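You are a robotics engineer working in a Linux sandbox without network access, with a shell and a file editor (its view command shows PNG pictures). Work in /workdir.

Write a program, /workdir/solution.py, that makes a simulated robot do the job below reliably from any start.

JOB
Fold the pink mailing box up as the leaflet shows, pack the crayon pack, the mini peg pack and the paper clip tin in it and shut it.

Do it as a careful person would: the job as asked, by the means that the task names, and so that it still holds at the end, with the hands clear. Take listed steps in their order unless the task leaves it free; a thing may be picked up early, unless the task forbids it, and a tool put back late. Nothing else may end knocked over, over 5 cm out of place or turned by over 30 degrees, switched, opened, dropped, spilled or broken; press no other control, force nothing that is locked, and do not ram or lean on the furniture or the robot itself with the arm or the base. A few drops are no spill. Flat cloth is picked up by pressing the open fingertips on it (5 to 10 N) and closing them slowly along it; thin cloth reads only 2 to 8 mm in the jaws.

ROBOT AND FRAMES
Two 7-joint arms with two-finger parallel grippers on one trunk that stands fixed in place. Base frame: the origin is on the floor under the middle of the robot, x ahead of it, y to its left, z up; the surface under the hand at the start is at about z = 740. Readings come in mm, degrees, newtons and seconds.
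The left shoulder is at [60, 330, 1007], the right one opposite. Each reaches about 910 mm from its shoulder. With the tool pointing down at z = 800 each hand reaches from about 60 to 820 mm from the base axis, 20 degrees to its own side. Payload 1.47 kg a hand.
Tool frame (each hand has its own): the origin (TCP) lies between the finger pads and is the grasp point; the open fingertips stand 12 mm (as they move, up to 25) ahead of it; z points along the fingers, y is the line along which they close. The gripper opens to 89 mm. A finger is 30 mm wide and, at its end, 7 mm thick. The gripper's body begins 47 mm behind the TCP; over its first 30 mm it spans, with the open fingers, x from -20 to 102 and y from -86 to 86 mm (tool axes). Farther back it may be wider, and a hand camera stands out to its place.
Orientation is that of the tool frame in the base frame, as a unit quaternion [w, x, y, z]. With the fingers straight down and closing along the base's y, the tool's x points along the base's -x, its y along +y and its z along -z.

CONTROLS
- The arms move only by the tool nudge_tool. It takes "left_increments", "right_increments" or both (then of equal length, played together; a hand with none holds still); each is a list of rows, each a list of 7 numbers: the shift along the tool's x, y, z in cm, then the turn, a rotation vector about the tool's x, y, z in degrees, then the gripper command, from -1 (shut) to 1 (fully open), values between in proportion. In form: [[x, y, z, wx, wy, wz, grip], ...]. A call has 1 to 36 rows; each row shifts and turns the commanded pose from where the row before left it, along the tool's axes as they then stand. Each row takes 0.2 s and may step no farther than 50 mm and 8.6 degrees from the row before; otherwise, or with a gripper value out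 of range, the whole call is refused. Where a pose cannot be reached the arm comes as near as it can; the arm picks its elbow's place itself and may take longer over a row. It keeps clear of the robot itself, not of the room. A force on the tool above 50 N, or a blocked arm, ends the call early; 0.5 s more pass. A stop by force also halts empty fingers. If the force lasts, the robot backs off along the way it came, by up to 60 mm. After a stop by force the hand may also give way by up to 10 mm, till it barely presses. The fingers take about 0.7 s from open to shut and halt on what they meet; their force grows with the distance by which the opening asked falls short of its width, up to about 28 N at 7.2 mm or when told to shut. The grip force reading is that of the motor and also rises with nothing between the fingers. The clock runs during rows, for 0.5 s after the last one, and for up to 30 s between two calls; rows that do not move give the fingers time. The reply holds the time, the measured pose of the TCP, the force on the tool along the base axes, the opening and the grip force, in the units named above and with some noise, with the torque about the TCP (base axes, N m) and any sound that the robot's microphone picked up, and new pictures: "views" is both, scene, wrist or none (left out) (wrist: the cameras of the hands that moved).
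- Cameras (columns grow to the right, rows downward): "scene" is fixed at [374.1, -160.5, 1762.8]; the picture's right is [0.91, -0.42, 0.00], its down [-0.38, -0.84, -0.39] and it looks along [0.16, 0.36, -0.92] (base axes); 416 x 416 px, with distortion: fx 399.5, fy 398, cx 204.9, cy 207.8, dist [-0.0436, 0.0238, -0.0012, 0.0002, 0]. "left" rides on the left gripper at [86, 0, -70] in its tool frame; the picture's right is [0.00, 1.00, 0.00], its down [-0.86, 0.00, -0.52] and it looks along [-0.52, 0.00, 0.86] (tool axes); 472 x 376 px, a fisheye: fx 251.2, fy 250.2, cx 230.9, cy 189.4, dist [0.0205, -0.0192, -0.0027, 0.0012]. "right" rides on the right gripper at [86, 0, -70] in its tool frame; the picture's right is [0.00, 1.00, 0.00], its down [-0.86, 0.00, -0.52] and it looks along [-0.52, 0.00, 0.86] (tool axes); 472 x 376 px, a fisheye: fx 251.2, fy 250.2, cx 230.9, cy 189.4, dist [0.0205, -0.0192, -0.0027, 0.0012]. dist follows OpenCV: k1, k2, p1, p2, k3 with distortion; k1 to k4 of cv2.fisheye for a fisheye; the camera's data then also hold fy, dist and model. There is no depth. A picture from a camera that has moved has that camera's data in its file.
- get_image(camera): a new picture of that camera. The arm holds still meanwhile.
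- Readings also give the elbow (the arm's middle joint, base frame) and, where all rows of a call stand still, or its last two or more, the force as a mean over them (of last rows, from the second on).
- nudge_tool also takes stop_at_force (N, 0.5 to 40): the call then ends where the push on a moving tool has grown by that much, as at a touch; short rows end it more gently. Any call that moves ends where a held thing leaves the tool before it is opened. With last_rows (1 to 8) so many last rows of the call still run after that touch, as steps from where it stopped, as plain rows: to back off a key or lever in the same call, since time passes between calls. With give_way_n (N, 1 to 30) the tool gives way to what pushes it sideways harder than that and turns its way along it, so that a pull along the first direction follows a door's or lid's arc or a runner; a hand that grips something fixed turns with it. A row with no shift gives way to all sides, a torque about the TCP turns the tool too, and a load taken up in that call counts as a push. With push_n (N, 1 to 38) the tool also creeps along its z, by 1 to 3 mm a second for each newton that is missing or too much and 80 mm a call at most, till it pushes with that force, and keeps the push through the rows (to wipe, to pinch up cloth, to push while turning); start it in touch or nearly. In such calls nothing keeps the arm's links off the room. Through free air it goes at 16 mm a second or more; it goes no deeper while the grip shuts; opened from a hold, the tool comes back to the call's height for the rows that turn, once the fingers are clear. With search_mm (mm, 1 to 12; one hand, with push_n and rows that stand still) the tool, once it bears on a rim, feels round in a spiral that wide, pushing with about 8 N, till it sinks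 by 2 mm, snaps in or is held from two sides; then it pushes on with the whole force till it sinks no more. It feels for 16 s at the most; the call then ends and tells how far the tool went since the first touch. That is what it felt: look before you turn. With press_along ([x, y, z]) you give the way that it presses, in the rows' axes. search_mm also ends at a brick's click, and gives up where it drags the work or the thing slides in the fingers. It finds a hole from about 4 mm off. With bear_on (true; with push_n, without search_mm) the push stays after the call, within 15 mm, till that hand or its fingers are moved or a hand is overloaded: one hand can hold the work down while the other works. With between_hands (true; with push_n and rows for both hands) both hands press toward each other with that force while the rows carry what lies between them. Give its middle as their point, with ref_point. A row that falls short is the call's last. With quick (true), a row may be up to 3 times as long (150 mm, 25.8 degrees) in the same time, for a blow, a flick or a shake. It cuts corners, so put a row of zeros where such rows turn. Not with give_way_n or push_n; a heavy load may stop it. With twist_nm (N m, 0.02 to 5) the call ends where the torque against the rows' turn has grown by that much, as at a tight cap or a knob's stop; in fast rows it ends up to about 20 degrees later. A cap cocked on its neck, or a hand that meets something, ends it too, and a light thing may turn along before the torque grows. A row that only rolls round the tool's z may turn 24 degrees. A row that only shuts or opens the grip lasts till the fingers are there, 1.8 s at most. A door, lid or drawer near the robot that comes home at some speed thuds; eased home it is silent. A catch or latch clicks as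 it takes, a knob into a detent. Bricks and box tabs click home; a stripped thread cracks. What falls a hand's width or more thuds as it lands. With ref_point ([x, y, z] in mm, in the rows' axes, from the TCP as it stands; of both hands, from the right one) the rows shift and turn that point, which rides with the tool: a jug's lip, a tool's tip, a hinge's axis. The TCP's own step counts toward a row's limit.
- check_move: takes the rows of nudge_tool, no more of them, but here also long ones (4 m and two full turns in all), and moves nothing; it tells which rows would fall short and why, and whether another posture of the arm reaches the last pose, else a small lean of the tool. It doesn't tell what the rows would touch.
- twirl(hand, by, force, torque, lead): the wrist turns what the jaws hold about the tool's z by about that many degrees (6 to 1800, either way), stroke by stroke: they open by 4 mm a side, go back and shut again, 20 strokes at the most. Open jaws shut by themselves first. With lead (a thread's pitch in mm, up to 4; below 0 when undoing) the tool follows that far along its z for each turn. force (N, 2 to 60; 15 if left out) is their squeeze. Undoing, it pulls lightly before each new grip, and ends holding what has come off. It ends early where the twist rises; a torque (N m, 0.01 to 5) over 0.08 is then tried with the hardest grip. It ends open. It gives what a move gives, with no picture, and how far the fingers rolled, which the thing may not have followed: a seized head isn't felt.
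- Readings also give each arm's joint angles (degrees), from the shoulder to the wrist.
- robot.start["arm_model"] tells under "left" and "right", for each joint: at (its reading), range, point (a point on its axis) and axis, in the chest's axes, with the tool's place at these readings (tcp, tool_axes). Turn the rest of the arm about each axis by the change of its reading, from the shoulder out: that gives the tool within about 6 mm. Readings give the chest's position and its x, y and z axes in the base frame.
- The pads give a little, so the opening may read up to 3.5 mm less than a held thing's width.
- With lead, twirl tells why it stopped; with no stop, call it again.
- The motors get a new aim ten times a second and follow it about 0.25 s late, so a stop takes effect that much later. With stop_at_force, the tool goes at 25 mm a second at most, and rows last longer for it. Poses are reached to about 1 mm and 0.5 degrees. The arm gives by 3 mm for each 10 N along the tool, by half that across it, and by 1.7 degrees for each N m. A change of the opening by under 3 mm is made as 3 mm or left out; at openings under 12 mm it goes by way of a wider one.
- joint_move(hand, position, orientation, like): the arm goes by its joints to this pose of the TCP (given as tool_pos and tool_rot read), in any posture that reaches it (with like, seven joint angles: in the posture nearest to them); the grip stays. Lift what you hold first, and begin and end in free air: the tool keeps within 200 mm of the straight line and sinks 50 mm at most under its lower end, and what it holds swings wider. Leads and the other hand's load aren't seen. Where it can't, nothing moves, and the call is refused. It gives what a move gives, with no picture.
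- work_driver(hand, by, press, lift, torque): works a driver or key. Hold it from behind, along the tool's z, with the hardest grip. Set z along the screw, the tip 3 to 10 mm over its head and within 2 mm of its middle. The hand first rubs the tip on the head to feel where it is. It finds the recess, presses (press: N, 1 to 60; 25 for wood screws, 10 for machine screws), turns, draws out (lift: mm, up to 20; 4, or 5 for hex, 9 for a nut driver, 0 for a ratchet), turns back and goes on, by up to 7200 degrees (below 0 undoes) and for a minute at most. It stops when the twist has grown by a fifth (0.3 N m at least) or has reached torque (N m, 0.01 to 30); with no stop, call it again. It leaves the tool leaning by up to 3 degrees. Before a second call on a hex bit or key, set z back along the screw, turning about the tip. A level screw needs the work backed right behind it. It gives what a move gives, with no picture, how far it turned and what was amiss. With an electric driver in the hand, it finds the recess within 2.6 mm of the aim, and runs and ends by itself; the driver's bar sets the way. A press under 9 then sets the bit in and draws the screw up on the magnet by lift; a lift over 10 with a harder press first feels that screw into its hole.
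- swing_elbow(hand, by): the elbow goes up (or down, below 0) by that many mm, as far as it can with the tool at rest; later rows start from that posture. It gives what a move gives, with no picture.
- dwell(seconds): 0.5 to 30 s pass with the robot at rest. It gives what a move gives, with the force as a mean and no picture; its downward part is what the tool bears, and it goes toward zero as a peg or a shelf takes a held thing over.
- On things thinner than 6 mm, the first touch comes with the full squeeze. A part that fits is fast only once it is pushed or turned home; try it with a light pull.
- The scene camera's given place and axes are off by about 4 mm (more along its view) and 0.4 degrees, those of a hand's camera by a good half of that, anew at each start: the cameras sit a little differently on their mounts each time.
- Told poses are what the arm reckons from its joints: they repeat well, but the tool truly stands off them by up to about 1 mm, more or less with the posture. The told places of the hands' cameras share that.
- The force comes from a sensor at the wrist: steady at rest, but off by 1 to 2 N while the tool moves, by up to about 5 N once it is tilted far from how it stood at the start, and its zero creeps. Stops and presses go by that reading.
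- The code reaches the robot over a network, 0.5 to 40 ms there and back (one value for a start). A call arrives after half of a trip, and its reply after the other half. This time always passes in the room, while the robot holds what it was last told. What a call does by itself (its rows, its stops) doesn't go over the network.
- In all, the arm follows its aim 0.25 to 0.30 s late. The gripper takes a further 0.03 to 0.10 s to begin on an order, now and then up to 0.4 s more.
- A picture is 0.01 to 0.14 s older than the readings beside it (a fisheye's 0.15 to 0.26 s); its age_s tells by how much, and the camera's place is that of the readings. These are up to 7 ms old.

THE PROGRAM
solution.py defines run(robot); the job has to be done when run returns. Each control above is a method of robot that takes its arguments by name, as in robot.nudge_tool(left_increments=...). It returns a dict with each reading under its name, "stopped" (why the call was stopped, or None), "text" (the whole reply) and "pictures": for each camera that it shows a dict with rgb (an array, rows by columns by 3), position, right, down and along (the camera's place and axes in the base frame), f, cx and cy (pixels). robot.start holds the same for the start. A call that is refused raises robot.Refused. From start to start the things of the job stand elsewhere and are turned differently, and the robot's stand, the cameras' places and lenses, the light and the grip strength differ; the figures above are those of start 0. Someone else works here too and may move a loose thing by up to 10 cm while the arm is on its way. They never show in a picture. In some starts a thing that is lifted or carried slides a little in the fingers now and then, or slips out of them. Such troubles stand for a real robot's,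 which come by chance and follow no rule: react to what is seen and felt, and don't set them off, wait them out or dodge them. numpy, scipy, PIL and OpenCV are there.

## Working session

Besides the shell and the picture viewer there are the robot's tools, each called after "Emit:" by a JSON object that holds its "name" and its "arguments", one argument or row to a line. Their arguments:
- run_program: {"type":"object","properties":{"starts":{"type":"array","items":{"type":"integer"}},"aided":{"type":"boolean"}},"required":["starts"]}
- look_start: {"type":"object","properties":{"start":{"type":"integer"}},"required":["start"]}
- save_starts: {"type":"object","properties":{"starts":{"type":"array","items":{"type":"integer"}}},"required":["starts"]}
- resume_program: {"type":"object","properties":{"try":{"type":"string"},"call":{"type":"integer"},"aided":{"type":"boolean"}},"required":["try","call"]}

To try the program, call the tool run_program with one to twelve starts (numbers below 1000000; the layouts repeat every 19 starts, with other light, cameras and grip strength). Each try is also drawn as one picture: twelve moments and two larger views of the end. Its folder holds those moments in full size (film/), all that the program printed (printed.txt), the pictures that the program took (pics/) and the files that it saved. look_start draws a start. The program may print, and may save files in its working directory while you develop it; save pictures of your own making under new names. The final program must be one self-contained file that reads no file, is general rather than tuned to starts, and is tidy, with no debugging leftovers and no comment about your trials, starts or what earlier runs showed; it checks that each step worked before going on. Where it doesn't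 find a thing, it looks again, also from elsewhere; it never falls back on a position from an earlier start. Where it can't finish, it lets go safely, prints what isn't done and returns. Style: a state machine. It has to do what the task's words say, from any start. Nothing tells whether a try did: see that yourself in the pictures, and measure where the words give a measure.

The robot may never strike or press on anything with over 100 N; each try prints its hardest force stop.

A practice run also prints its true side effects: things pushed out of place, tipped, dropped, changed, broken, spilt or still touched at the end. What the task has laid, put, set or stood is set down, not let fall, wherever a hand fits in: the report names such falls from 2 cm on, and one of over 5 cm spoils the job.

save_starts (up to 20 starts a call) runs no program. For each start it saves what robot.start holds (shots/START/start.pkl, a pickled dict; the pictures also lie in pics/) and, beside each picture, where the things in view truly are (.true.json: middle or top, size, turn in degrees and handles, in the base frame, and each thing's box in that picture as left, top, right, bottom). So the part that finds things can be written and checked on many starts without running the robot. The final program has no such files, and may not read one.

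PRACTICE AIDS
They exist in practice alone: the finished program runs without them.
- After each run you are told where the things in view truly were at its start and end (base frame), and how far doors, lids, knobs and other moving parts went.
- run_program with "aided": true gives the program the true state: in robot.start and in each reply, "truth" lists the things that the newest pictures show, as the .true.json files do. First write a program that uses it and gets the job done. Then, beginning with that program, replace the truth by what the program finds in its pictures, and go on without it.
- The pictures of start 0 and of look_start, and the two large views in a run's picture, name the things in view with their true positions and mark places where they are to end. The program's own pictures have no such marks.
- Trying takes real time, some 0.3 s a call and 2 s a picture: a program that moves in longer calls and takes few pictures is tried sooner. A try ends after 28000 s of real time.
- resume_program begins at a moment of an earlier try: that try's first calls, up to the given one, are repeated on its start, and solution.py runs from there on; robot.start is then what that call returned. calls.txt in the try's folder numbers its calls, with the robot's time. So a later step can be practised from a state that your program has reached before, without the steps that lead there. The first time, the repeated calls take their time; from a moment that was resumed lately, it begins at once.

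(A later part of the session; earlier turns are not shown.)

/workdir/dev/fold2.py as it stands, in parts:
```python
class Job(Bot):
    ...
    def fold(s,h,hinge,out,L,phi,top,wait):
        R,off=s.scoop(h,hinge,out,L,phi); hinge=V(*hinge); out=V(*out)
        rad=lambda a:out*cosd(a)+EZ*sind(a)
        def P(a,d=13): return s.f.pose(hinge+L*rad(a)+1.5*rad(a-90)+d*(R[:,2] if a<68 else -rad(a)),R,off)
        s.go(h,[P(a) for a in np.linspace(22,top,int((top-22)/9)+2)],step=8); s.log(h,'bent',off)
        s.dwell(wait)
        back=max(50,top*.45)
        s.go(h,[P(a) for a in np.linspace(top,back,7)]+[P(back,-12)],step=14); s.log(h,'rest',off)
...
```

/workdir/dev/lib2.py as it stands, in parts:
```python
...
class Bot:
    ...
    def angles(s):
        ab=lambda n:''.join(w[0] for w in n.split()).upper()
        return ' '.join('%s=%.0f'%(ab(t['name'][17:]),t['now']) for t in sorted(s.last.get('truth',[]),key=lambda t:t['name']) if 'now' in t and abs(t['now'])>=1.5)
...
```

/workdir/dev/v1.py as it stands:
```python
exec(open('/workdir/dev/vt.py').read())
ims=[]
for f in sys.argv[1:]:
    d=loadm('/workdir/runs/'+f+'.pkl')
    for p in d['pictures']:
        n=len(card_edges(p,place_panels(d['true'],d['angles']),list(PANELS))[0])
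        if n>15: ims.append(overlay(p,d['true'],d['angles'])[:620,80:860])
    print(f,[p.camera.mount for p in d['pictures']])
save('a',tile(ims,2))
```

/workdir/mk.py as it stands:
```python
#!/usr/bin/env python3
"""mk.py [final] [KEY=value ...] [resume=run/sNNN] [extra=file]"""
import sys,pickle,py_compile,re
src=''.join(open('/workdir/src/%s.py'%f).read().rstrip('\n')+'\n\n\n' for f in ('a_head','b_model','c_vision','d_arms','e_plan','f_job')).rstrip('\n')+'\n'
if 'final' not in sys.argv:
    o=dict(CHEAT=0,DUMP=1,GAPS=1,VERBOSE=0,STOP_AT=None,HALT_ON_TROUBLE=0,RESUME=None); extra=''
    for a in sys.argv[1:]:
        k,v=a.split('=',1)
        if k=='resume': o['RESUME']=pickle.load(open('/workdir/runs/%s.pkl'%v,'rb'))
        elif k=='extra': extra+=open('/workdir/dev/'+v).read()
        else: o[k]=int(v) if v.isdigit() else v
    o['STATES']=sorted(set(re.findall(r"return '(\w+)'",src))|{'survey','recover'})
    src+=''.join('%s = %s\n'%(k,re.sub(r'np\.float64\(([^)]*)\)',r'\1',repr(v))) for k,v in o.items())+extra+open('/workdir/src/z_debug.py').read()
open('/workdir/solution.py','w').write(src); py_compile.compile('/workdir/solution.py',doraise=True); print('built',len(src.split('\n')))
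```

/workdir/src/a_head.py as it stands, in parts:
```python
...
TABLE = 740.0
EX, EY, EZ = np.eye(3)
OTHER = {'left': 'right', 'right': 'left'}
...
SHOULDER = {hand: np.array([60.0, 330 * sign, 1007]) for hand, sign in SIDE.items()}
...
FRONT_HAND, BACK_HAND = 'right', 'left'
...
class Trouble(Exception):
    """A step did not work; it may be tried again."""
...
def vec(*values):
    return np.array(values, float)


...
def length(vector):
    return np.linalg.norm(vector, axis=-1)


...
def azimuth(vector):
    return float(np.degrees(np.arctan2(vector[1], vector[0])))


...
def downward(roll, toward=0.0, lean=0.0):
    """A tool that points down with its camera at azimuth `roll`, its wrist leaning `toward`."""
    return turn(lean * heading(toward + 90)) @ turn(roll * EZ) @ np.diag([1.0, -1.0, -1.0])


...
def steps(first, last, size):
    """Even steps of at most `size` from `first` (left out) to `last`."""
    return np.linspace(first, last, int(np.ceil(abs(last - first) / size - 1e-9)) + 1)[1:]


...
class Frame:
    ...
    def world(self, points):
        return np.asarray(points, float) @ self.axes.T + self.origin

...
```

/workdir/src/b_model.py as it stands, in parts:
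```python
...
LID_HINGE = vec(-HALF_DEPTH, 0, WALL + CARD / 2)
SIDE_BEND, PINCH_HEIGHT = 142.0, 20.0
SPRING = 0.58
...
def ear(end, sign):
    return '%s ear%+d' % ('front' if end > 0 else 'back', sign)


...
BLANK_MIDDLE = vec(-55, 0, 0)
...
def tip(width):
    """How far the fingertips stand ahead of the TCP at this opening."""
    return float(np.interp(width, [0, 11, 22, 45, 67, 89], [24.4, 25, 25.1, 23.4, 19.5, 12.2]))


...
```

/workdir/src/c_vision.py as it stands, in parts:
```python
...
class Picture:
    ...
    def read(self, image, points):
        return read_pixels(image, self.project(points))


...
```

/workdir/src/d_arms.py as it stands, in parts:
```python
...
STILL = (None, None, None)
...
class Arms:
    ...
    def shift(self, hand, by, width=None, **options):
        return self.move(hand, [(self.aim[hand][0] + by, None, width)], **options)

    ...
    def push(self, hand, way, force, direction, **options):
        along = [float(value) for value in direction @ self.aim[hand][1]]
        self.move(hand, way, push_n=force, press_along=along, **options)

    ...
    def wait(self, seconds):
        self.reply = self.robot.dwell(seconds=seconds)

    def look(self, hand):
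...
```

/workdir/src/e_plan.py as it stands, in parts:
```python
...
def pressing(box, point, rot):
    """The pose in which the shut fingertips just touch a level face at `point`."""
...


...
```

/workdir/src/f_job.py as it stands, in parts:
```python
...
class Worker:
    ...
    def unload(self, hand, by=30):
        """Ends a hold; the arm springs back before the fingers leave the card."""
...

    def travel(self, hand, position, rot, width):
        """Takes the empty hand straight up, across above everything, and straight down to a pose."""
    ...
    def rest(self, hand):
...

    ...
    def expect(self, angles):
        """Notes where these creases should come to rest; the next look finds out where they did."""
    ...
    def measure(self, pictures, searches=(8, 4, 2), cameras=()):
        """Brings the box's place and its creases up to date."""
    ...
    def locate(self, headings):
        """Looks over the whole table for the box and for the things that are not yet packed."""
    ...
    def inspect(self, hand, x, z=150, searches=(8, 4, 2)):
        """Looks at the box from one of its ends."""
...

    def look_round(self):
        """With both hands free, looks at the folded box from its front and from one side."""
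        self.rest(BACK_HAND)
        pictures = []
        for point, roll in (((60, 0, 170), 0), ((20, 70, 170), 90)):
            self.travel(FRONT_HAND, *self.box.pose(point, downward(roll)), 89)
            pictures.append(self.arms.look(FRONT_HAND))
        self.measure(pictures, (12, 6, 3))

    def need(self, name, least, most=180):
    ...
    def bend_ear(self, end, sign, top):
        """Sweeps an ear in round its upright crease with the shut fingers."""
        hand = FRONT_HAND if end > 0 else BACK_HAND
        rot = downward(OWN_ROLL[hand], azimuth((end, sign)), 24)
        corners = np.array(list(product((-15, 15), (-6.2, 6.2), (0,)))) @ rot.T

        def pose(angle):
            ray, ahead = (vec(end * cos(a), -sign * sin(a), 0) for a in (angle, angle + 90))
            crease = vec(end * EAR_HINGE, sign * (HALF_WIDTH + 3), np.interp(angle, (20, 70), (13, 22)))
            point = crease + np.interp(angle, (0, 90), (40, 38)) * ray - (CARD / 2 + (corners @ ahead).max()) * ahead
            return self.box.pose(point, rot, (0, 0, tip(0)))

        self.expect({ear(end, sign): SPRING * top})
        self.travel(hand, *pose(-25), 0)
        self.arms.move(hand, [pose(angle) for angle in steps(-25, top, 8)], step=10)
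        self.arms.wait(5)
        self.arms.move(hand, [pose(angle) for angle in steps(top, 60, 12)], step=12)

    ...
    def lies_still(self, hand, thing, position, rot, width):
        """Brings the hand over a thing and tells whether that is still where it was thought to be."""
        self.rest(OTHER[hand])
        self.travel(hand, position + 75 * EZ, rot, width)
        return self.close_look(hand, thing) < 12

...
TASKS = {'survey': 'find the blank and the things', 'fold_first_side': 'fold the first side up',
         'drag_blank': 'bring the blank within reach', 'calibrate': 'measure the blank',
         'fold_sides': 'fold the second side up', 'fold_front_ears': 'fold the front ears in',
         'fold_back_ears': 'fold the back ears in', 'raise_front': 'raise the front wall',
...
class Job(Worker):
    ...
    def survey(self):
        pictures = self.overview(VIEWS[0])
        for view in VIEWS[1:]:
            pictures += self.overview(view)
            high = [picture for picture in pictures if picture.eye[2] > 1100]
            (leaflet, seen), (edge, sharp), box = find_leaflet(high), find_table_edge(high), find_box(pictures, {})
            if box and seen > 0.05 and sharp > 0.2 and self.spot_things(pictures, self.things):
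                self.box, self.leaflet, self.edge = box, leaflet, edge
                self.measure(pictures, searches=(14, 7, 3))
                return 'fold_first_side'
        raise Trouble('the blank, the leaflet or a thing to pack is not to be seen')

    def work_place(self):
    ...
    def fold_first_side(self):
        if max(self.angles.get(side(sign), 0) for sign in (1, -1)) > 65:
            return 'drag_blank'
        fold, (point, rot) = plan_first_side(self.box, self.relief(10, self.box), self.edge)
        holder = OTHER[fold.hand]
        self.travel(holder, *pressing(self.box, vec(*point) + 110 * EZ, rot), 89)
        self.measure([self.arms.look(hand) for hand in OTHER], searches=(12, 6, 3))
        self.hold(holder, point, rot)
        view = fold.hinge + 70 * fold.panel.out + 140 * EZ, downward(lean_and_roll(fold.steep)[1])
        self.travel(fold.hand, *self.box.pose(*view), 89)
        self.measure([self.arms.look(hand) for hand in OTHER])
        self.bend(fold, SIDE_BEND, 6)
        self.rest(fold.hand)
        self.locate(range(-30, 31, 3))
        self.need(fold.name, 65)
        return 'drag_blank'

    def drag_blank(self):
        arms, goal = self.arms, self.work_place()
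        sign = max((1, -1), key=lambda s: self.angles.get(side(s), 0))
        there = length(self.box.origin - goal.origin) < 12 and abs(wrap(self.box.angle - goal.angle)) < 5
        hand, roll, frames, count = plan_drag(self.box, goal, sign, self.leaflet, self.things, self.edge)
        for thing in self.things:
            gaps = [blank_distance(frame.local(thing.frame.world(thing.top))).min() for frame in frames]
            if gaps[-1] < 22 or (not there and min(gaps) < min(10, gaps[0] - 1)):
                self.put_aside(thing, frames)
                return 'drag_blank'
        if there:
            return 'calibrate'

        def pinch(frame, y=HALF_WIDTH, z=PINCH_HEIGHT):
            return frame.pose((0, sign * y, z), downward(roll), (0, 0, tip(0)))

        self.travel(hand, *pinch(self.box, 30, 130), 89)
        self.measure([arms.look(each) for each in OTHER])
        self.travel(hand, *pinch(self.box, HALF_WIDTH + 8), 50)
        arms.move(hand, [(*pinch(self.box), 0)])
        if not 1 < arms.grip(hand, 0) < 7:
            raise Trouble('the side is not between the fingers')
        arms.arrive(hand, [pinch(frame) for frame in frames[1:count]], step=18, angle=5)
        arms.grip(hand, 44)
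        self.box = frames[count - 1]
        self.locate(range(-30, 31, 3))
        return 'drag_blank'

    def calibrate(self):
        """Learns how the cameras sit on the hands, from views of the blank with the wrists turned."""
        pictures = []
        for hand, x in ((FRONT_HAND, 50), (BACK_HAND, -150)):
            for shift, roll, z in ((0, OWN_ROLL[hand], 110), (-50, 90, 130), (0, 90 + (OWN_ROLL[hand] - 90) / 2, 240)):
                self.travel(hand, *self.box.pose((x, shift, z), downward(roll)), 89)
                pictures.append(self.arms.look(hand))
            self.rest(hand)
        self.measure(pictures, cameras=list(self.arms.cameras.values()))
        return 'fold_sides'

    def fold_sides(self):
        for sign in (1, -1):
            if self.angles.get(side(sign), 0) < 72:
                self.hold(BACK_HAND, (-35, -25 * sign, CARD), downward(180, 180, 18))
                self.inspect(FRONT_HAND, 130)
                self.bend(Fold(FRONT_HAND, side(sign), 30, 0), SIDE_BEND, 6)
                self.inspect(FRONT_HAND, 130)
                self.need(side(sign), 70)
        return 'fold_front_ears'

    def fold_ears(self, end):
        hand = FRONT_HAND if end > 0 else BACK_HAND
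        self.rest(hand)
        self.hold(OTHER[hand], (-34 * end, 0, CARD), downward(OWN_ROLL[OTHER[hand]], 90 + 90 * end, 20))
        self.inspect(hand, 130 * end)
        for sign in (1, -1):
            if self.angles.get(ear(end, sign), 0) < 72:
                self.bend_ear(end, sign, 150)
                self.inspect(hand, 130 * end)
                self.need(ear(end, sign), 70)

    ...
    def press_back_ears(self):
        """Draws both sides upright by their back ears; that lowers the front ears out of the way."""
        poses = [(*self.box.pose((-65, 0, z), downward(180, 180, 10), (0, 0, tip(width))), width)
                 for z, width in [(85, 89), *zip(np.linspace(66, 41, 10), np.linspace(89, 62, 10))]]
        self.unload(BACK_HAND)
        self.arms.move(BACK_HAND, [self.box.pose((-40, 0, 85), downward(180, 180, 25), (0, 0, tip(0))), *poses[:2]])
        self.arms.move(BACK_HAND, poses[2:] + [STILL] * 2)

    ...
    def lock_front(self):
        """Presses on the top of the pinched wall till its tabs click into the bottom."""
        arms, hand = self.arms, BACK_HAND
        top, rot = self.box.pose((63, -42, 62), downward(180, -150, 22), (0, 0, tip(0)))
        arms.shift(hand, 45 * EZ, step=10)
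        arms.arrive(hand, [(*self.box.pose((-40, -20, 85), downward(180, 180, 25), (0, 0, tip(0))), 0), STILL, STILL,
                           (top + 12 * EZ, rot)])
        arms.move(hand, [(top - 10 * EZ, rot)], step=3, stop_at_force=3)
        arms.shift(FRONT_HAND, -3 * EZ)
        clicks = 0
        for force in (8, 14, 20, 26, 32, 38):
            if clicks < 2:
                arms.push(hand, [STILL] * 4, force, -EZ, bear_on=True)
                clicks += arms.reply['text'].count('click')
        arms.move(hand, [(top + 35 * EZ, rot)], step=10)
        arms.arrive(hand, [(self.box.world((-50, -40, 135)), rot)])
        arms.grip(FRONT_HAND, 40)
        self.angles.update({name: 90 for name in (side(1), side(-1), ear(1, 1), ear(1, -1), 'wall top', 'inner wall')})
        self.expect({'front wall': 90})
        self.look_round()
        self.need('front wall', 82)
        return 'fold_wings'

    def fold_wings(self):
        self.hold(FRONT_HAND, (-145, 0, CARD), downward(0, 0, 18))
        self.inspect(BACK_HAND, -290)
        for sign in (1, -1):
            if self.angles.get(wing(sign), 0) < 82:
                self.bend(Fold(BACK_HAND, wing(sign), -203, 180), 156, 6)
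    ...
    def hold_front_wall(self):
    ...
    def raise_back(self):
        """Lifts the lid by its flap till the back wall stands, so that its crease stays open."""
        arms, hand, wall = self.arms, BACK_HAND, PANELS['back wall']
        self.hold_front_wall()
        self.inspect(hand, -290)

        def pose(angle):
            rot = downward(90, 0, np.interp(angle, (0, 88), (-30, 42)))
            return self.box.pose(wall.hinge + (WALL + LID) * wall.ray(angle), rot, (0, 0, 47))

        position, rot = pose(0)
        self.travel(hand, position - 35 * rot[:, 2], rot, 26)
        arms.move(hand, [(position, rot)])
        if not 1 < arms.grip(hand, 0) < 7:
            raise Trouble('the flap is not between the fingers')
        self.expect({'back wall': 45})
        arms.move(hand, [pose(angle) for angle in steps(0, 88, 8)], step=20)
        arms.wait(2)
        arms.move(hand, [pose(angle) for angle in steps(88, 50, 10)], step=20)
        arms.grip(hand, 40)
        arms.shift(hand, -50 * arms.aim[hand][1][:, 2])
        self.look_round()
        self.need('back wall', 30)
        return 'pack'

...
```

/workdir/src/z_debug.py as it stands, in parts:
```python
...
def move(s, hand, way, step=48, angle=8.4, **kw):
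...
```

Emit:
{"name": "run_program", "arguments": {
  "starts": [7,17,2,0],
  "aided": true
}}

```text
start 7: the program ran to its end; ended at 84 s after 44 calls; force stops 0; side effects: none; picture: runs/049_start7/film.png
truly, at the start (base frame, mm): pink mailing box middle [611.0, 41.0, 741.0], turned 101.0 degrees; crayon pack middle [851.0, -145.0, 748.0], turned -114.0 degrees; pink mailing box inside top [610.0, 41.0, 743.0], turned 101.0 degrees; mini peg pack middle [691.0, 369.0, 748.0], turned -127.0 degrees; paper clip tin middle [720.0, -217.0, 748.0], turned -105.0 degrees; pink mailing box right back ear middle [499.0, 134.0, 741.0], turned to 0.0 degrees (shut 90.0, open 0.0); pink mailing box right side middle [589.0, 152.0, 741.0], turned to -0.0 degrees (shut 90.0, open 0.0); pink mailing box left lid wing middle [450.0, -94.0, 741.0], turned to 0.0 degrees (shut 90.0, open 0.0); pink mailing box right lid wing middle [411.0, 105.0, 741.0], turned to 0.0 degrees (shut 90.0, open 0.0); pink mailing box left back ear middle [542.0, -87.0, 741.0], turned to 0.0 degrees (shut 90.0, open 0.0); pink mailing box lid middle [433.0, 6.0, 741.0], turned to -0.0 degrees (shut 90.0, open 0.0); pink mailing box lid flap middle [352.0, -10.0, 741.0], turned to 0.0 degrees (shut 90.0, open 0.0); pink mailing box right front ear middle [680.0, 170.0, 741.0], turned to -0.0 degrees (shut 90.0, open 0.0); pink mailing box back wall middle [520.0, 23.0, 741.0], turned to -0.0 degrees (shut 90.0, open 0.0); pink mailing box left side middle [633.0, -70.0, 741.0], turned to -0.0 degrees (shut 90.0, open 0.0); pink mailing box front wall middle [703.0, 59.0, 741.0], turned to -0.0 degrees (shut 90.0, open 0.0)
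truly, at the end (base frame, mm): pink mailing box middle [614.0, 41.0, 741.0], turned 101.0 degrees; crayon pack middle [851.0, -145.0, 748.0], turned -114.0 degrees; pink mailing box inside top [612.0, 41.0, 743.0], turned 101.0 degrees; mini peg pack middle [691.0, 369.0, 748.0], turned -127.0 degrees; paper clip tin middle [720.0, -217.0, 748.0], turned -105.0 degrees; pink mailing box right back ear middle [502.0, 135.0, 742.0], turned to 0.0 degrees (shut 90.0, open 0.0); pink mailing box right lid wing middle [414.0, 106.0, 742.0], turned to 0.0 degrees (shut 90.0, open 0.0); pink mailing box right side middle [593.0, 152.0, 742.0], turned to 0.1 degrees (shut 90.0, open 0.0); pink mailing box left lid wing middle [452.0, -94.0, 742.0], turned to 0.0 degrees (shut 90.0, open 0.0); pink mailing box left back ear middle [540.0, -67.0, 768.0], turned to -1.0 degrees (shut 90.0, open 0.0); pink mailing box right front ear middle [684.0, 169.0, 742.0], turned to 0.0 degrees (shut 90.0, open 0.0)
truly, parts that move: pink mailing box right back ear turns from 90 (shut) to 0 (open) degrees: 0 at the start, 0 to 0 on the way, 0 at the end; pink mailing box right side turns from 90 (shut) to 0 (open) degrees: -0 at the start, -0 to 0.1 on the way, 0.1 at the end; pink mailing box left lid wing turns from 90 (shut) to 0 (open) degrees: 0 at the start, 0 to 0 on the way, 0 at the end; pink mailing box right lid wing turns from 90 (shut) to 0 (open) degrees: 0 at the start, 0 to 0 on the way, 0 at the end; pink mailing box left back ear turns from 90 (shut) to 0 (open) degrees: 0 at the start, -5.2 to 0.1 on the way, -1 at the end; pink mailing box lid turns from 90 (shut) to 0 (open) degrees: -0 at the start, -0 to -0 on the way, 0 at the end; pink mailing box lid flap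 turns from 90 (shut) to 0 (open) degrees: 0 at the start, 0 to 0 on the way, 0 at the end; pink mailing box right front ear turns from 90 (shut) to 0 (open) degrees: -0 at the start, -0 to -0 on the way, 0 at the end
44 END fold_first_side t=84 S-=80

start 17: the program ran to its end; ended at 597 s after 295 calls; force stops 0; side effects: none; picture: runs/049_start17/film.png
truly, at the start (base frame, mm): pink mailing box middle [595.0, 8.0, 741.0], turned 4.0 degrees; crayon pack middle [551.0, -288.0, 748.0], turned -48.0 degrees; pink mailing box inside top [595.0, 10.0, 743.0], turned 4.0 degrees; mini peg pack middle [603.0, 374.0, 748.0], turned -173.0 degrees; paper clip tin middle [866.0, -221.0, 748.0], turned 48.0 degrees; pink mailing box left lid wing middle [481.0, 185.0, 741.0], turned to 0.0 degrees (shut 90.0, open 0.0); pink mailing box left back ear middle [476.0, 93.0, 741.0], turned to 0.0 degrees (shut 90.0, open 0.0); pink mailing box lid middle [582.0, 189.0, 741.0], turned to -0.0 degrees (shut 90.0, open 0.0); pink mailing box lid flap middle [577.0, 272.0, 741.0], turned to 0.0 degrees (shut 90.0, open 0.0); pink mailing box back wall middle [589.0, 101.0, 741.0], turned to -0.0 degrees (shut 90.0, open 0.0); pink mailing box left side middle [482.0, 0.0, 741.0], turned to -0.0 degrees (shut 90.0, open 0.0); pink mailing box left front ear middle [489.0, -92.0, 741.0], turned to -0.0 degrees (shut 90.0, open 0.0); pink mailing box right lid wing middle [684.0, 199.0, 741.0], turned to 0.0 degrees (shut 90.0, open 0.0); pink mailing box inner wall middle [606.0, -144.0, 741.0], turned to -0.0 degrees (shut 90.0, open 0.0); pink mailing box right back ear middle [701.0, 108.0, 741.0], turned to 0.0 degrees (shut 90.0, open 0.0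); pink mailing box wall top middle [604.0, -115.0, 741.0], turned to -0.0 degrees (shut 90.0, open 0.0)
truly, at the end (base frame, mm): pink mailing box middle [479.0, -42.0, 741.0], turned -1.0 degrees; crayon pack middle [549.0, -313.0, 748.0], turned -48.0 degrees; pink mailing box inside top [479.0, -40.0, 743.0], turned -1.0 degrees; mini peg pack middle [603.0, 374.0, 748.0], turned -173.0 degrees; paper clip tin middle [866.0, -221.0, 748.0], turned 48.0 degrees; pink mailing box wall top middle [477.0, -106.0, 795.0], turned to 78.6 degrees (shut 90.0, open 0.0); pink mailing box right side middle [566.0, -44.0, 768.0], turned to 88.8 degrees (shut 90.0, open 0.0); pink mailing box inner wall middle [477.0, -102.0, 770.0], turned to 100.5 degrees (shut 90.0, open 0.0); pink mailing box front wall middle [477.0, -109.0, 768.0], turned to 89.6 degrees (shut 90.0, open 0.0); pink mailing box right back ear middle [538.0, 23.0, 769.0], turned to 84.1 degrees (shut 90.0, open 0.0); pink mailing box lid flap middle [484.0, 180.0, 846.0], turned to 40.6 degrees (shut 90.0, open 0.0); pink mailing box left back ear middle [423.0, 26.0, 769.0], turned to 84.1 degrees (shut 90.0, open 0.0); pink mailing box left side middle [392.0, -40.0, 768.0], turned to 88.8 degrees (shut 90.0, open 0.0); pink mailing box right lid wing middle [564.0, 115.0, 806.0], turned to 92.1 degrees (shut 90.0, open 0.0); pink mailing box back wall middle [481.0, 51.0, 746.0], turned to 10.5 degrees (shut 90.0, open 0.0); pink mailing box lid middle [483.0, 126.0, 788.0], turned to 26.2 degrees (shut 90.0, open 0.0)
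truly, parts that move: pink mailing box left lid wing turns from 90 (shut) to 0 (open) degrees: 0 at the start, 0 to 148.8 on the way, 87.3 at the end; pink mailing box left back ear turns from 90 (shut) to 0 (open) degrees: 0 at the start, 0 to 147.8 on the way, 84.1 at the end; pink mailing box lid turns from 90 (shut) to 0 (open) degrees: -0 at the start, -0.5 to 61.7 on the way, 26.2 at the end; pink mailing box lid flap turns from 90 (shut) to 0 (open) degrees: 0 at the start, 0 to 90.7 on the way, 40.6 at the end; pink mailing box back wall turns from 90 (shut) to 0 (open) degrees: -0 at the start, -1.4 to 12.9 on the way, 10.5 at the end; pink mailing box left side turns from 90 (shut) to 0 (open) degrees: -0 at the start, -0 to 129.6 on the way, 88.8 at the end; pink mailing box left front ear turns from 90 (shut) to 0 (open) degrees: -0 at the start, -0 to 147.4 on the way, 89.6 at the end; pink mailing box right lid wing turns from 90 (shut) to 0 (open) degrees: 0 at the start, 0 to 156.8 on the way, 92.1 at the end
295 END raise_back t=596 S+=89 S-=89 FE+=90 FE-=90 BE+=84 BE-=84 W+=92 W-=87 F=41 L=29 BW=10 FW=90 WT=79 IW=100

start 2: the program ran to its end; ended at 586 s after 282 calls; force stops 0; side effects: none; picture: runs/049_start2/film.png
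truly, at the start (base frame, mm): pink mailing box middle [573.0, 132.0, 741.0], turned 7.0 degrees; crayon pack middle [728.0, -230.0, 748.0], turned -30.0 degrees; pink mailing box inside top [573.0, 134.0, 743.0], turned 7.0 degrees; mini peg pack middle [802.0, 112.0, 748.0], turned 176.0 degrees; paper clip tin middle [769.0, -43.0, 748.0], turned 158.0 degrees; pink mailing box left back ear middle [449.0, 210.0, 741.0], turned to 0.0 degrees (shut 90.0, open 0.0); pink mailing box left side middle [461.0, 118.0, 741.0], turned to -0.0 degrees (shut 90.0, open 0.0); pink mailing box left front ear middle [472.0, 26.0, 741.0], turned to -0.0 degrees (shut 90.0, open 0.0); pink mailing box left lid wing middle [449.0, 303.0, 741.0], turned to 0.0 degrees (shut 90.0, open 0.0); pink mailing box back wall middle [561.0, 225.0, 741.0], turned to -0.0 degrees (shut 90.0, open 0.0); pink mailing box inner wall middle [592.0, -19.0, 741.0], turned to -0.0 degrees (shut 90.0, open 0.0); pink mailing box wall top middle [588.0, 10.0, 741.0], turned to -0.0 degrees (shut 90.0, open 0.0); pink mailing box front wall middle [584.0, 40.0, 741.0], turned to -0.0 degrees (shut 90.0, open 0.0); pink mailing box lid middle [550.0, 312.0, 741.0], turned to -0.0 degrees (shut 90.0, open 0.0); pink mailing box right back ear middle [674.0, 238.0, 741.0], turned to 0.0 degrees (shut 90.0, open 0.0); pink mailing box right side middle [685.0, 146.0, 741.0], turned to -0.0 degrees (shut 90.0, open 0.0)
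truly, at the end (base frame, mm): pink mailing box middle [478.0, -39.0, 741.0], turned -1.0 degrees; crayon pack middle [728.0, -230.0, 748.0], turned -30.0 degrees; pink mailing box inside top [478.0, -38.0, 743.0], turned -1.0 degrees; mini peg pack middle [802.0, 112.0, 748.0], turned 176.0 degrees; paper clip tin middle [769.0, -43.0, 748.0], turned 158.0 degrees; pink mailing box wall top middle [477.0, -103.0, 795.0], turned to 78.8 degrees (shut 90.0, open 0.0); pink mailing box right side middle [564.0, -40.0, 768.0], turned to 89.1 degrees (shut 90.0, open 0.0); pink mailing box inner wall middle [477.0, -99.0, 770.0], turned to 100.3 degrees (shut 90.0, open 0.0); pink mailing box front wall middle [477.0, -106.0, 768.0], turned to 89.6 degrees (shut 90.0, open 0.0); pink mailing box right back ear middle [536.0, 28.0, 768.0], turned to 81.4 degrees (shut 90.0, open 0.0); pink mailing box left front ear middle [419.0, -102.0, 769.0], turned to 89.6 degrees (shut 90.0, open 0.0); pink mailing box lid flap middle [480.0, 185.0, 840.0], turned to 38.3 degrees (shut 90.0, open 0.0); pink mailing box left side middle [390.0, -38.0, 768.0], turned to 88.8 degrees (shut 90.0, open 0.0); pink mailing box left back ear middle [420.0, 30.0, 769.0], turned to 80.5 degrees (shut 90.0, open 0.0); pink mailing box back wall middle [479.0, 54.0, 743.0], turned to 4.2 degrees (shut 90.0, open 0.0); pink mailing box right lid wing middle [561.0, 120.0, 800.0], turned to 91.0 degrees (shut 90.0, open 0.0)
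truly, parts that move: pink mailing box left back ear turns from 90 (shut) to 0 (open) degrees: 0 at the start, 0 to 147 on the way, 80.5 at the end; pink mailing box left side turns from 90 (shut) to 0 (open) degrees: -0 at the start, -0 to 129.4 on the way, 88.8 at the end; pink mailing box left front ear turns from 90 (shut) to 0 (open) degrees: -0 at the start, -0 to 146.9 on the way, 89.6 at the end; pink mailing box left lid wing turns from 90 (shut) to 0 (open) degrees: 0 at the start, 0 to 145 on the way, 84.9 at the end; pink mailing box back wall turns from 90 (shut) to 0 (open) degrees: -0 at the start, -1.4 to 7.4 on the way, 4.2 at the end; pink mailing box inner wall turns from 90 (shut) to 0 (open) degrees: -0 at the start, -0 to 139.9 on the way, 100.3 at the end; pink mailing box wall top turns from 90 (shut) to 0 (open) degrees: -0 at the start, -0 to 80.6 on the way, 78.8 at the end; pink mailing box front wall turns from 90 (shut) to 0 (open) degrees: -0 at the start, -0.1 to 90.6 on the way, 89.6 at the end
282 END raise_back t=585 S+=89 S-=89 FE+=90 FE-=90 BE+=81 BE-=80 W+=91 W-=85 F=38 L=38 BW=4 FW=90 WT=79 IW=100

start 0: the program ran to its end; ended at 470 s after 234 calls; force stops 0; side effects: none; picture: runs/049_start0/film.png
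truly, at the start (base frame, mm): pink mailing box middle [472.0, 255.0, 741.0], turned 63.0 degrees; crayon pack middle [613.0, -31.0, 748.0], turned -136.0 degrees; pink mailing box inside top [471.0, 256.0, 743.0], turned 63.0 degrees; mini peg pack middle [613.0, 440.0, 748.0], turned -38.0 degrees; paper clip tin middle [534.0, -144.0, 748.0], turned -92.0 degrees; pink mailing box right back ear middle [441.0, 398.0, 741.0], turned to 0.0 degrees (shut 90.0, open 0.0); pink mailing box right side middle [523.0, 356.0, 741.0], turned to -0.0 degrees (shut 90.0, open 0.0); pink mailing box right lid wing middle [353.0, 429.0, 741.0], turned to 0.0 degrees (shut 90.0, open 0.0); pink mailing box back wall middle [389.0, 297.0, 741.0], turned to -0.0 degrees (shut 90.0, open 0.0); pink mailing box lid middle [310.0, 337.0, 741.0], turned to -0.0 degrees (shut 90.0, open 0.0); pink mailing box right front ear middle [606.0, 314.0, 741.0], turned to -0.0 degrees (shut 90.0, open 0.0); pink mailing box lid flap middle [236.0, 374.0, 741.0], turned to 0.0 degrees (shut 90.0, open 0.0); pink mailing box front wall middle [556.0, 213.0, 741.0], turned to -0.0 degrees (shut 90.0, open 0.0); pink mailing box left back ear middle [339.0, 196.0, 741.0], turned to 0.0 degrees (shut 90.0, open 0.0); pink mailing box left lid wing middle [262.0, 247.0, 741.0], turned to 0.0 degrees (shut 90.0, open 0.0); pink mailing box wall top middle [582.0, 200.0, 741.0], turned to -0.0 degrees (shut 90.0, open 0.0)
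truly, at the end (base frame, mm): pink mailing box middle [473.0, -53.0, 742.0], turned -2.0 degrees; crayon pack middle [680.0, -208.0, 748.0], turned -136.0 degrees; pink mailing box inside top [473.0, -51.0, 743.0], turned -2.0 degrees; mini peg pack middle [613.0, 440.0, 748.0], turned -38.0 degrees; paper clip tin middle [584.0, -280.0, 748.0], turned -92.0 degrees; pink mailing box right side middle [563.0, -57.0, 768.0], turned to 82.2 degrees (shut 90.0, open 0.0); pink mailing box inner wall middle [470.0, -127.0, 797.0], turned to 76.4 degrees (shut 90.0, open 0.0); pink mailing box right front ear middle [532.0, -121.0, 772.0], turned to 85.0 degrees (shut 90.0, open 0.0); pink mailing box right back ear middle [537.0, 13.0, 772.0], turned to 80.5 degrees (shut 90.0, open 0.0); pink mailing box wall top middle [470.0, -152.0, 787.0], turned to 35.7 degrees (shut 90.0, open 0.0); pink mailing box front wall middle [470.0, -136.0, 763.0], turned to 52.1 degrees (shut 90.0, open 0.0); pink mailing box left front ear middle [410.0, -117.0, 772.0], turned to 85.1 degrees (shut 90.0, open 0.0); pink mailing box left back ear middle [415.0, 16.0, 772.0], turned to 83.3 degrees (shut 90.0, open 0.0); pink mailing box back wall middle [477.0, 40.0, 742.0], turned to 0.0 degrees (shut 90.0, open 0.0); pink mailing box left side middle [383.0, -50.0, 768.0], turned to 82.2 degrees (shut 90.0, open 0.0); pink mailing box lid flap middle [483.0, 211.0, 742.0], turned to 0.2 degrees (shut 90.0, open 0.0)
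truly, parts that move: pink mailing box right back ear turns from 90 (shut) to 0 (open) degrees: 0 at the start, -2.6 to 148.3 on the way, 80.5 at the end; pink mailing box right side turns from 90 (shut) to 0 (open) degrees: -0 at the start, -0 to 135.7 on the way, 82.2 at the end; pink mailing box right lid wing turns from 90 (shut) to 0 (open) degrees: 0 at the start, 0 to 0 on the way, 0 at the end; pink mailing box back wall turns from 90 (shut) to 0 (open) degrees: -0 at the start, -0.8 to 0.3 on the way, 0 at the end; pink mailing box lid turns from 90 (shut) to 0 (open) degrees: -0 at the start, -0.2 to 0.3 on the way, -0 at the end; pink mailing box right front ear turns from 90 (shut) to 0 (open) degrees: -0 at the start, -2.6 to 147.7 on the way, 85 at the end; pink mailing box lid flap turns from 90 (shut) to 0 (open) degrees: 0 at the start, 0 to 0.2 on the way, 0.2 at the end; pink mailing box front wall turns from 90 (shut) to 0 (open) degrees: -0 at the start, -0.1 to 91.1 on the way, 52.1 at the end
234 END lock_front t=470 S+=82 S-=82 FE+=85 FE-=85 BE+=80 BE-=83 FW=52 WT=36 IW=76
```

```bash
cd /workdir/runs; tail -4 049_start7/log.txt | cut -c1-200; echo; for k in 17 2 0; do sed -n '/== roll_front/,$p' 049_start$k/log.txt | sed 's/S+=.*BE-=[0-9]*//' | cut -c1-150; echo; done
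```

```text
22  m03 err [1.1 2.6 0.6] moved [ 2.1 -5.4] 0.1 
44  m04 err [ 0.5  6.5 -0.5] moved [-0.9 -5.1] -0.8 S- 41/80 
44 TROUBLE fold_first_side the side-1 stands at 41 degrees
44 END fold_first_side t=84 S-=80

186 == roll_front t=390  FW=46 IW=22
188      r [55.5 29.5 72.5] off 7 F [ 1.  -1.6  9.1] w 57.7 
196     STOP stopped in row 2 (right hand): the held thing left the tool; the commanded pose is now the measured one
201      r [66.3 37.6 48.3] off 6 F [ 4.6 -2.5 12.9] w 15.2 
202 == lock_front t=421  FW=91 WT=48 IW=126
211     heard: click, click
219  m19 err [-0.1 -0.2 -0.2] moved [ 2.4 -0.3] -0.3 FW 89/90 WT 90/79 IW 90/100 
219 == fold_wings t=451  FW=90 WT=79 IW=100
226  m20 err [-1.  -0.9  0.3] moved [-2.4  2.6] 0.0 WT 90/79 IW 90/100 
241  m21 err [-0.7 -0.5 -0.3] moved [-0.3  2.4] 0.2 W+ 93/92 WT 90/79 IW 90/100 
256  m22 err [-0.7 -0.4  0.2] moved [-0.3  3.8] -0.5 W- 91/87 WT 90/79 IW 90/100 
271  m23 err [-2.7  0.6  0.5] moved [0.7 0.4] -0.2 F 48/46 WT 90/79 IW 90/100 
271 == raise_back t=550  W+=92 W-=87 F=46 FW=90 WT=79 IW=100
278  m24 err [-0.9 -0.8 -0.2] moved [ 5.8 -4.5] -0.2 BE- 85/81 WT 90/79 IW 90/100 
281  m25 err [-0.5  0.1  0.1] moved [0.7 0.8] 0.2 S- 86/90 WT 90/79 IW 90/100 
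295  m26 err [-0.2  0.3 -0.4] moved [-4.7  1.7] 0.5 F 48/41 L 0/29 BW 27/10 WT 90/79 IW 90/100 
295 TROUBLE raise_back the back wall stands at 27 degrees
295 END raise_back t=596  W+=92 W-=87 F=41 L=29 BW=10 FW=90 WT=79 IW=100

173 == roll_front t=376  FW=46 WT=3 IW=22
175      r [55.8 29.7 74.8] off 9 F [-0.2 -2.9 12.3] w 58.0 
183     STOP stopped in row 2 (right hand): the held thing left the tool; the commanded pose is now the measured one
189 == lock_front t=407  FW=91 WT=44 IW=128
198     heard: click, click
206  m19 err [ 0.4 -0.8  0.1] moved [ 1.7 -1.4] -0.0 FW 88/90 WT 90/79 IW 90/100 
206 == fold_wings t=438  FW=90 WT=79 IW=100
213  m20 err [-0.8  0.3  0.8] moved [-2.3  3.2] -0.0 WT 90/79 IW 90/100 
228  m21 err [-1.   0.2  0.9] moved [-0.5  1.2] -0.3 W+ 88/91 WT 90/79 IW 90/100 
243  m22 err [-0.1 -0.5  0.9] moved [-0.7  2.3] -1.9 W- 91/85 WT 90/79 IW 90/100 
258  m23 err [-3.1  0.3  0.9] moved [0.1 0.7] -0.9 BE+ 86/80 F 48/46 WT 90/79 IW 90/100 
258 == raise_back t=539  W+=91 W-=85 F=46 FW=90 WT=79 IW=100
265  m24 err [ 0.3 -0.5  0.1] moved [ 6.2 -3.6] -0.5 BE+ 85/80 WT 90/79 IW 90/100 
268  m25 err [0.4 0.4 0.6] moved [-0.4  0.6] -0.1 BE+ 85/80 WT 90/79 IW 90/100 
282  m26 err [ 1. -1. -0.] moved [-9.8  2.7] -0.1 F 46/38 L 0/38 BW 25/4 WT 90/79 IW 90/100 
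282 TROUBLE raise_back the back wall stands at 25 degrees
282 END raise_back t=585  W+=91 W-=85 F=38 L=38 BW=4 FW=90 WT=79 IW=100

199 == roll_front t=408  FW=46 WT=2 IW=21
209     STOP stopped in row 2 (right hand): the held thing left the tool; the commanded pose is now the measured one
211     STOP stopped in row 2 (right hand): the held thing left the tool; the commanded pose is now the measured one
215      r [66.2 38.1 49.1] off 7 F [ 5.4 -4.4 14. ] w 15.6 
216      r [67.3 38.2 47.6] off 6 F [ 6.  -1.8 10. ] w 12.3 
216 == lock_front t=439  FW=91 WT=47 IW=127
234  m19 err [0.1 0.8 0. ] moved [9.1 2.2] -0.8 FE+ 92/85 FW 44/52 WT 90/36 IW 90/76 
234 TROUBLE lock_front the front wall stands at 44 degrees
234 END lock_front t=470  FW=52 WT=36 IW=76
```

```bash
cd /workdir; ./mk.py HALT_ON_TROUBLE=1 VERBOSE=1 resume=049_start0/s216 STOP_AT=fold_wings; python3 dev/v1.py 049_start7/m04; python3 - <<'EOF'
import cv2
im=cv2.imread('/workdir/v/a.png'); cv2.imwrite('/workdir/v/a.png',cv2.resize(im,None,fx=.8,fy=.8,interpolation=cv2.INTER_AREA))
EOF
```

```text
built 1723
049_start7/m04 [array([0., 0., 0., 0., 0., 0.]), array([0., 0., 0., 0., 0., 0.])]
```

Emit:
{"name": "resume_program", "arguments": {
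  "try": "049_start0",
  "call": 216,
  "aided": true
}}

```text
start 0: the program ran to its end; ended at 470 s after 18 calls; force stops 0; side effects: none; picture: runs/050_start0/film.png
truly, at the start (base frame, mm): pink mailing box middle [472.0, 255.0, 741.0], turned 63.0 degrees; crayon pack middle [613.0, -31.0, 748.0], turned -136.0 degrees; pink mailing box inside top [471.0, 256.0, 743.0], turned 63.0 degrees; mini peg pack middle [613.0, 440.0, 748.0], turned -38.0 degrees; paper clip tin middle [534.0, -144.0, 748.0], turned -92.0 degrees; pink mailing box right back ear middle [441.0, 398.0, 741.0], turned to 0.0 degrees (shut 90.0, open 0.0); pink mailing box right side middle [523.0, 356.0, 741.0], turned to -0.0 degrees (shut 90.0, open 0.0); pink mailing box right lid wing middle [353.0, 429.0, 741.0], turned to 0.0 degrees (shut 90.0, open 0.0); pink mailing box back wall middle [389.0, 297.0, 741.0], turned to -0.0 degrees (shut 90.0, open 0.0); pink mailing box lid middle [310.0, 337.0, 741.0], turned to -0.0 degrees (shut 90.0, open 0.0); pink mailing box right front ear middle [606.0, 314.0, 741.0], turned to -0.0 degrees (shut 90.0, open 0.0); pink mailing box lid flap middle [236.0, 374.0, 741.0], turned to 0.0 degrees (shut 90.0, open 0.0); pink mailing box front wall middle [556.0, 213.0, 741.0], turned to -0.0 degrees (shut 90.0, open 0.0); pink mailing box left back ear middle [339.0, 196.0, 741.0], turned to 0.0 degrees (shut 90.0, open 0.0); pink mailing box left lid wing middle [262.0, 247.0, 741.0], turned to 0.0 degrees (shut 90.0, open 0.0); pink mailing box wall top middle [582.0, 200.0, 741.0], turned to -0.0 degrees (shut 90.0, open 0.0)
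truly, at the end (base frame, mm): pink mailing box middle [472.0, -46.0, 742.0], turned -1.0 degrees; crayon pack middle [680.0, -208.0, 748.0], turned -136.0 degrees; pink mailing box inside top [472.0, -44.0, 743.0], turned -1.0 degrees; mini peg pack middle [613.0, 440.0, 748.0], turned -38.0 degrees; paper clip tin middle [584.0, -280.0, 748.0], turned -92.0 degrees; pink mailing box wall top middle [470.0, -109.0, 795.0], turned to 81.9 degrees (shut 90.0, open 0.0); pink mailing box right side middle [557.0, -48.0, 768.0], turned to 91.2 degrees (shut 90.0, open 0.0); pink mailing box right front ear middle [527.0, -111.0, 767.0], turned to 89.6 degrees (shut 90.0, open 0.0); pink mailing box inner wall middle [470.0, -106.0, 769.0], turned to 97.2 degrees (shut 90.0, open 0.0); pink mailing box front wall middle [470.0, -113.0, 768.0], turned to 89.5 degrees (shut 90.0, open 0.0); pink mailing box right back ear middle [530.0, 21.0, 767.0], turned to 80.5 degrees (shut 90.0, open 0.0); pink mailing box left front ear middle [413.0, -108.0, 767.0], turned to 89.6 degrees (shut 90.0, open 0.0); pink mailing box left back ear middle [416.0, 22.0, 767.0], turned to 83.3 degrees (shut 90.0, open 0.0); pink mailing box left side middle [386.0, -44.0, 768.0], turned to 91.2 degrees (shut 90.0, open 0.0); pink mailing box back wall middle [474.0, 47.0, 742.0], turned to -0.0 degrees (shut 90.0, open 0.0); pink mailing box lid flap middle [478.0, 219.0, 741.0], turned to 0.0 degrees (shut 90.0, open 0.0)
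truly, parts that move: pink mailing box right back ear turns from 90 (shut) to 0 (open) degrees: 0 at the start, -2.6 to 148.3 on the way, 80.5 at the end; pink mailing box right side turns from 90 (shut) to 0 (open) degrees: -0 at the start, -0 to 135.7 on the way, 91.2 at the end; pink mailing box right lid wing turns from 90 (shut) to 0 (open) degrees: 0 at the start, 0 to 0 on the way, 0 at the end; pink mailing box back wall turns from 90 (shut) to 0 (open) degrees: -0 at the start, -1.8 to 0.3 on the way, -0 at the end; pink mailing box lid turns from 90 (shut) to 0 (open) degrees: -0 at the start, -0.6 to 0.3 on the way, 0 at the end; pink mailing box right front ear turns from 90 (shut) to 0 (open) degrees: -0 at the start, -2.6 to 147.7 on the way, 89.6 at the end; pink mailing box lid flap turns from 90 (shut) to 0 (open) degrees: 0 at the start, 0 to 0 on the way, 0 at the end; pink mailing box front wall turns from 90 (shut) to 0 (open) degrees: -0 at the start, -0.1 to 91.1 on the way, 89.5 at the end
234 END fold_wings t=469 S+=91 S-=91 FE+=90 FE-=90 BE+=80 BE-=83 FW=90 WT=82 IW=97
```

View /workdir/v/a.png

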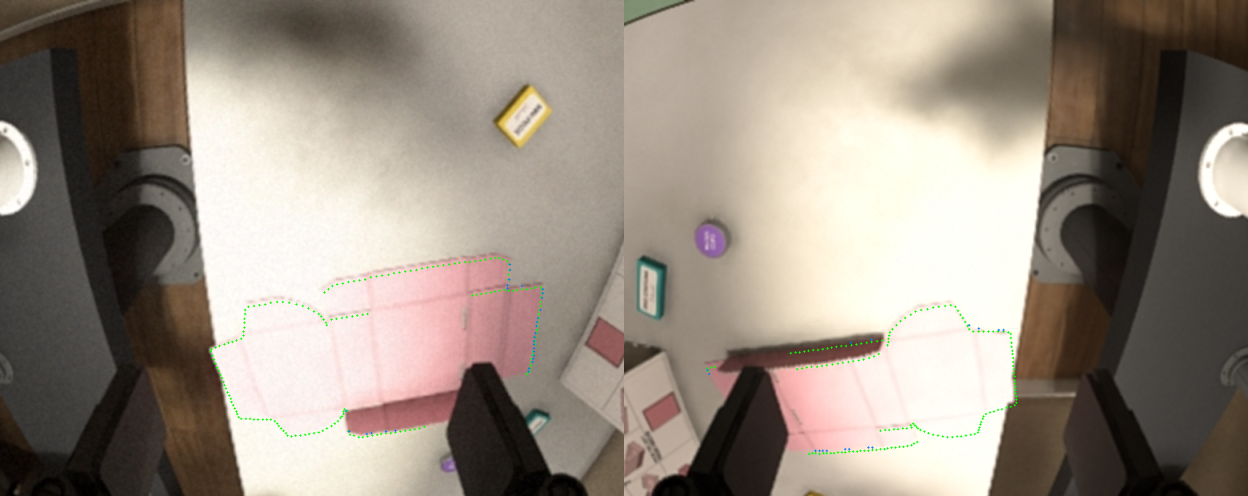

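```bash
cd /workdir; cat runs/050_start0/log.txt | sed 's/S+=.*FE-=[0-9]*//' | cut -c1-150
```

```text
216 == lock_front t=439  BE+=80 BE-=83 FW=91 WT=47 IW=127
217      l [-68.    1.4 110.4] off 1 F [-0.5  1.1 -0.2] w 60.5  BE+=80 BE-=83 FW=91 WT=52 IW=124
218      l [ 55.5 -47.1  96.3] off 1 F [-0.3  1.4  0.2] w 0.0  BE+=80 BE-=83 FW=90 WT=55 IW=122
219      l [ 55.7 -45.8  82.7] off 8 F [-1.   1.3  1.2] w 0.0  BE+=80 BE-=83 FW=90 WT=57 IW=121
220      r [65.5 38.  45.8] off 2 F [ 1.7 -3.4  6.4] w 10.0  BE+=80 BE-=83 FW=90 WT=57 IW=121
221      l [ 56.3 -46.   81.9] off 1 F [-2.5 -1.3  7.9] w 0.0  BE+=80 BE-=83 FW=90 WT=58 IW=120
222      l [ 56.8 -45.9  81.6] off 1 F [-3.9 -2.  13.7] w 0.0  BE+=80 BE-=83 FW=90 WT=60 IW=120
223      l [ 57.4 -45.3  81.2] off 1 F [-5.6 -4.7 20. ] w 0.0  BE+=80 BE-=83 FW=90 WT=61 IW=119
224      l [ 57.7 -45.   80.5] off 1 F [-7.4 -5.8 25.3] w 0.0  BE+=80 BE-=83 FW=90 WT=67 IW=113
225      l [ 58.7 -44.8  80.5] off 1 F [-8.4 -7.4 31.5] w 0.0  BE+=80 BE-=83 FW=90 WT=69 IW=111
226     heard: click, click
226      l [ 59.2 -44.3  78.9] off 2 F [-10.3  -9.6  37.5] w 0.0  BE+=80 BE-=83 BW=-2 FW=90 WT=83 IW=97
227      l [ 51.6 -48.2  94.7] off 25 F [-0.7  1.7 -0.1] w 0.0  BE+=80 BE-=83 FW=90 WT=83 IW=97
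228      l [-50.  -39.8 134.8] off 0 F [-0.3  1.1  0.2] w 0.0  BE+=80 BE-=83 FW=90 WT=83 IW=97
229      r [65.5 37.6 43.1] off 2 F [ 0.6 -0.6 -0.2] w 40.0  BE+=80 BE-=83 FW=90 WT=82 IW=97
230      l [-383.   -49.7  220.3] off 0 F [-0.8  0.8  0. ] w 88.8  BE+=80 BE-=83 FW=90 WT=82 IW=97
231      r [ 59.6  -0.3 170. ] off 1 F [ 0.1 -0.5  0.2] w 88.8  BE+=80 BE-=83 FW=90 WT=82 IW=97
233      r [ 20.1  69.3 169.9] off 1 F [ 0.3 -0.5 -0.1] w 88.8  BE+=80 BE-=83 FW=90 WT=82 IW=97
234  m01 err [0.4 1.1 0.3] moved [1.9 0.3] -0.1 FW 89/90 WT 90/82 IW 90/97 
234 END fold_wings t=469  BE+=80 BE-=83 FW=90 WT=82 IW=97
```

```bash
cd /workdir; cat > dev/ed.py <<'EOF'
def sub(f,old,new,n=1):
    s=open(f).read(); assert s.count(old)>=1,(f,old); open(f,'w').write(s.replace(old,new,n))
def between(f,a,b,new):
    s=open(f).read(); i=s.index(a); j=s.index(b,i) if b else len(s); open(f,'w').write(s[:i]+new+s[j:])
A,B,V,D,P,J,Z=['/workdir/src/%s.py'%n for n in ('a_head','b_model','c_vision','d_arms','e_plan','f_job','z_debug')]
EOF
python3 - <<'EOF'
exec(open('/workdir/dev/ed.py').read())
between(J,'    def calibrate(self):','    def fold_sides','')
sub(J,"""                return 'fold_first_side'
        raise Trouble('the blank, the leaflet or a thing to pack is not to be seen')
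""","""                return 'calibrate'
        raise Trouble('the blank, the leaflet or a thing to pack is not to be seen')

    def calibrate(self):
        \"\"\"Learns how the cameras sit on the hands, from views of the blank with the wrists turned.\"\"\"
        pictures = self.circle(FRONT_HAND) + self.circle(BACK_HAND)
        self.measure(pictures, (12, 6, 3, 2), list(self.arms.cameras.values()))
        return 'fold_first_side'
""")
sub(J,"            return 'calibrate'\n\n        def pinch","            return 'fold_sides'\n\n        def pinch")
sub(J,"""         'drag_blank': 'bring the blank within reach', 'calibrate': 'measure the blank',
""","""         'drag_blank': 'bring the blank within reach',
""")
sub(J,"""    def look_round(self):""","""    def circle(self, hand):
        \"\"\"Pictures of the blank by one hand, from three sides.\"\"\"
        self.rest(OTHER[hand])
        way, pictures = (self.box.world(BLANK_MIDDLE / 2) - SHOULDER[hand]) * (1, 1, 0), []
        spot = SHOULDER[hand] + way * min(1, 590 / length(way))
        for swerve, height in ((-110, 130), (0, 240), (110, 130)):
            self.travel(hand, vec(*spot[:2], TABLE + height), downward(azimuth(way) + swerve), 89)
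            pictures.append(self.arms.look(hand))
        return pictures

    def look_round(self):""")
sub(J,"""        self.travel(holder, *pressing(self.box, vec(*point) + 110 * EZ, rot), 89)
""","""        self.rest(fold.hand)
        self.travel(holder, *pressing(self.box, vec(*point) + 110 * EZ, rot), 89)
""")
sub(J,"""        self.rest(fold.hand)
        self.locate(range(-30, 31, 3))
        self.need(fold.name, 65)
""","""        self.measure(self.circle(holder), (12, 6, 3))
        self.need(fold.name, 65)
""")
sub(J,"""        self.travel(hand, *pinch(self.box, 30, 130), 89)
""","""        self.rest(OTHER[hand])
        self.travel(hand, *pinch(self.box, 30, 130), 89)
""")
# ears
between(J,"        self.expect({ear(end, sign): SPRING * top})","        self.arms.wait(5)","""        first = self.angles.get(ear(end, sign), 0) - 25
        self.expect({ear(end, sign): SPRING * top})
        self.travel(hand, *pose(first), 0)
        self.arms.move(hand, [pose(angle) for angle in steps(first, top, 8)], step=10)
""")
sub(J,"self.bend_ear(end, sign, 150)","self.bend_ear(end, sign, EAR_BEND[end])")
sub(B,"SIDE_BEND, PINCH_HEIGHT = 142.0, 20.0","SIDE_BEND, EAR_BEND, PINCH_HEIGHT = 142.0, {1: 150.0, -1: 162.0}, 20.0")
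between(J,"        poses = [(*self.box.pose((-65, 0, z)","        self.unload(BACK_HAND)","""        stages = [(-65, 85, 89), *np.linspace((-65, 66, 89), (-60, 41, 62), 10)]
        poses = [(*self.box.pose((x, 0, z), downward(180, 180, 10), (0, 0, tip(width))), width) for x, z, width in stages]
""")
between(J,"        arms.shift(FRONT_HAND, -3 * EZ)","        arms.move(hand, [(top + 35","""        heard = ''
        for force in (12, 20, 28, 36, 38):
            if heard.count('click') < 2:
                arms.push(hand, [STILL] * 5, force, -EZ, bear_on=True)
                heard += arms.reply['text']
            if heard.count('click') < 2:
                arms.move(FRONT_HAND, [(arms.aim[FRONT_HAND][0] - 3.5 * EZ, None), STILL, STILL], step=2)
                heard += arms.reply['text']
""")
sub(J,"'wall top', 'inner wall')})\n","'wall top', 'inner wall')})\n")
sub(J,"        self.need('front wall', 82)","        self.need('front wall', 80)")
sub(J,"""        self.hold_front_wall()
        self.inspect(hand, -290)
""","""        self.look_round()
        self.hold_front_wall()
        self.unsure.update(ear(-1, sign) for sign in (1, -1))
        self.inspect(hand, -130)
        for sign in (1, -1):
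            if self.angles[ear(-1, sign)] < 88:
                self.bend_ear(-1, sign, EAR_BEND[-1])
        self.inspect(hand, -290)
""")
EOF
./mk.py HALT_ON_TROUBLE=1 VERBOSE=1 resume=049_start0/s199 STOP_AT=pack
```

```text
built 1738
```

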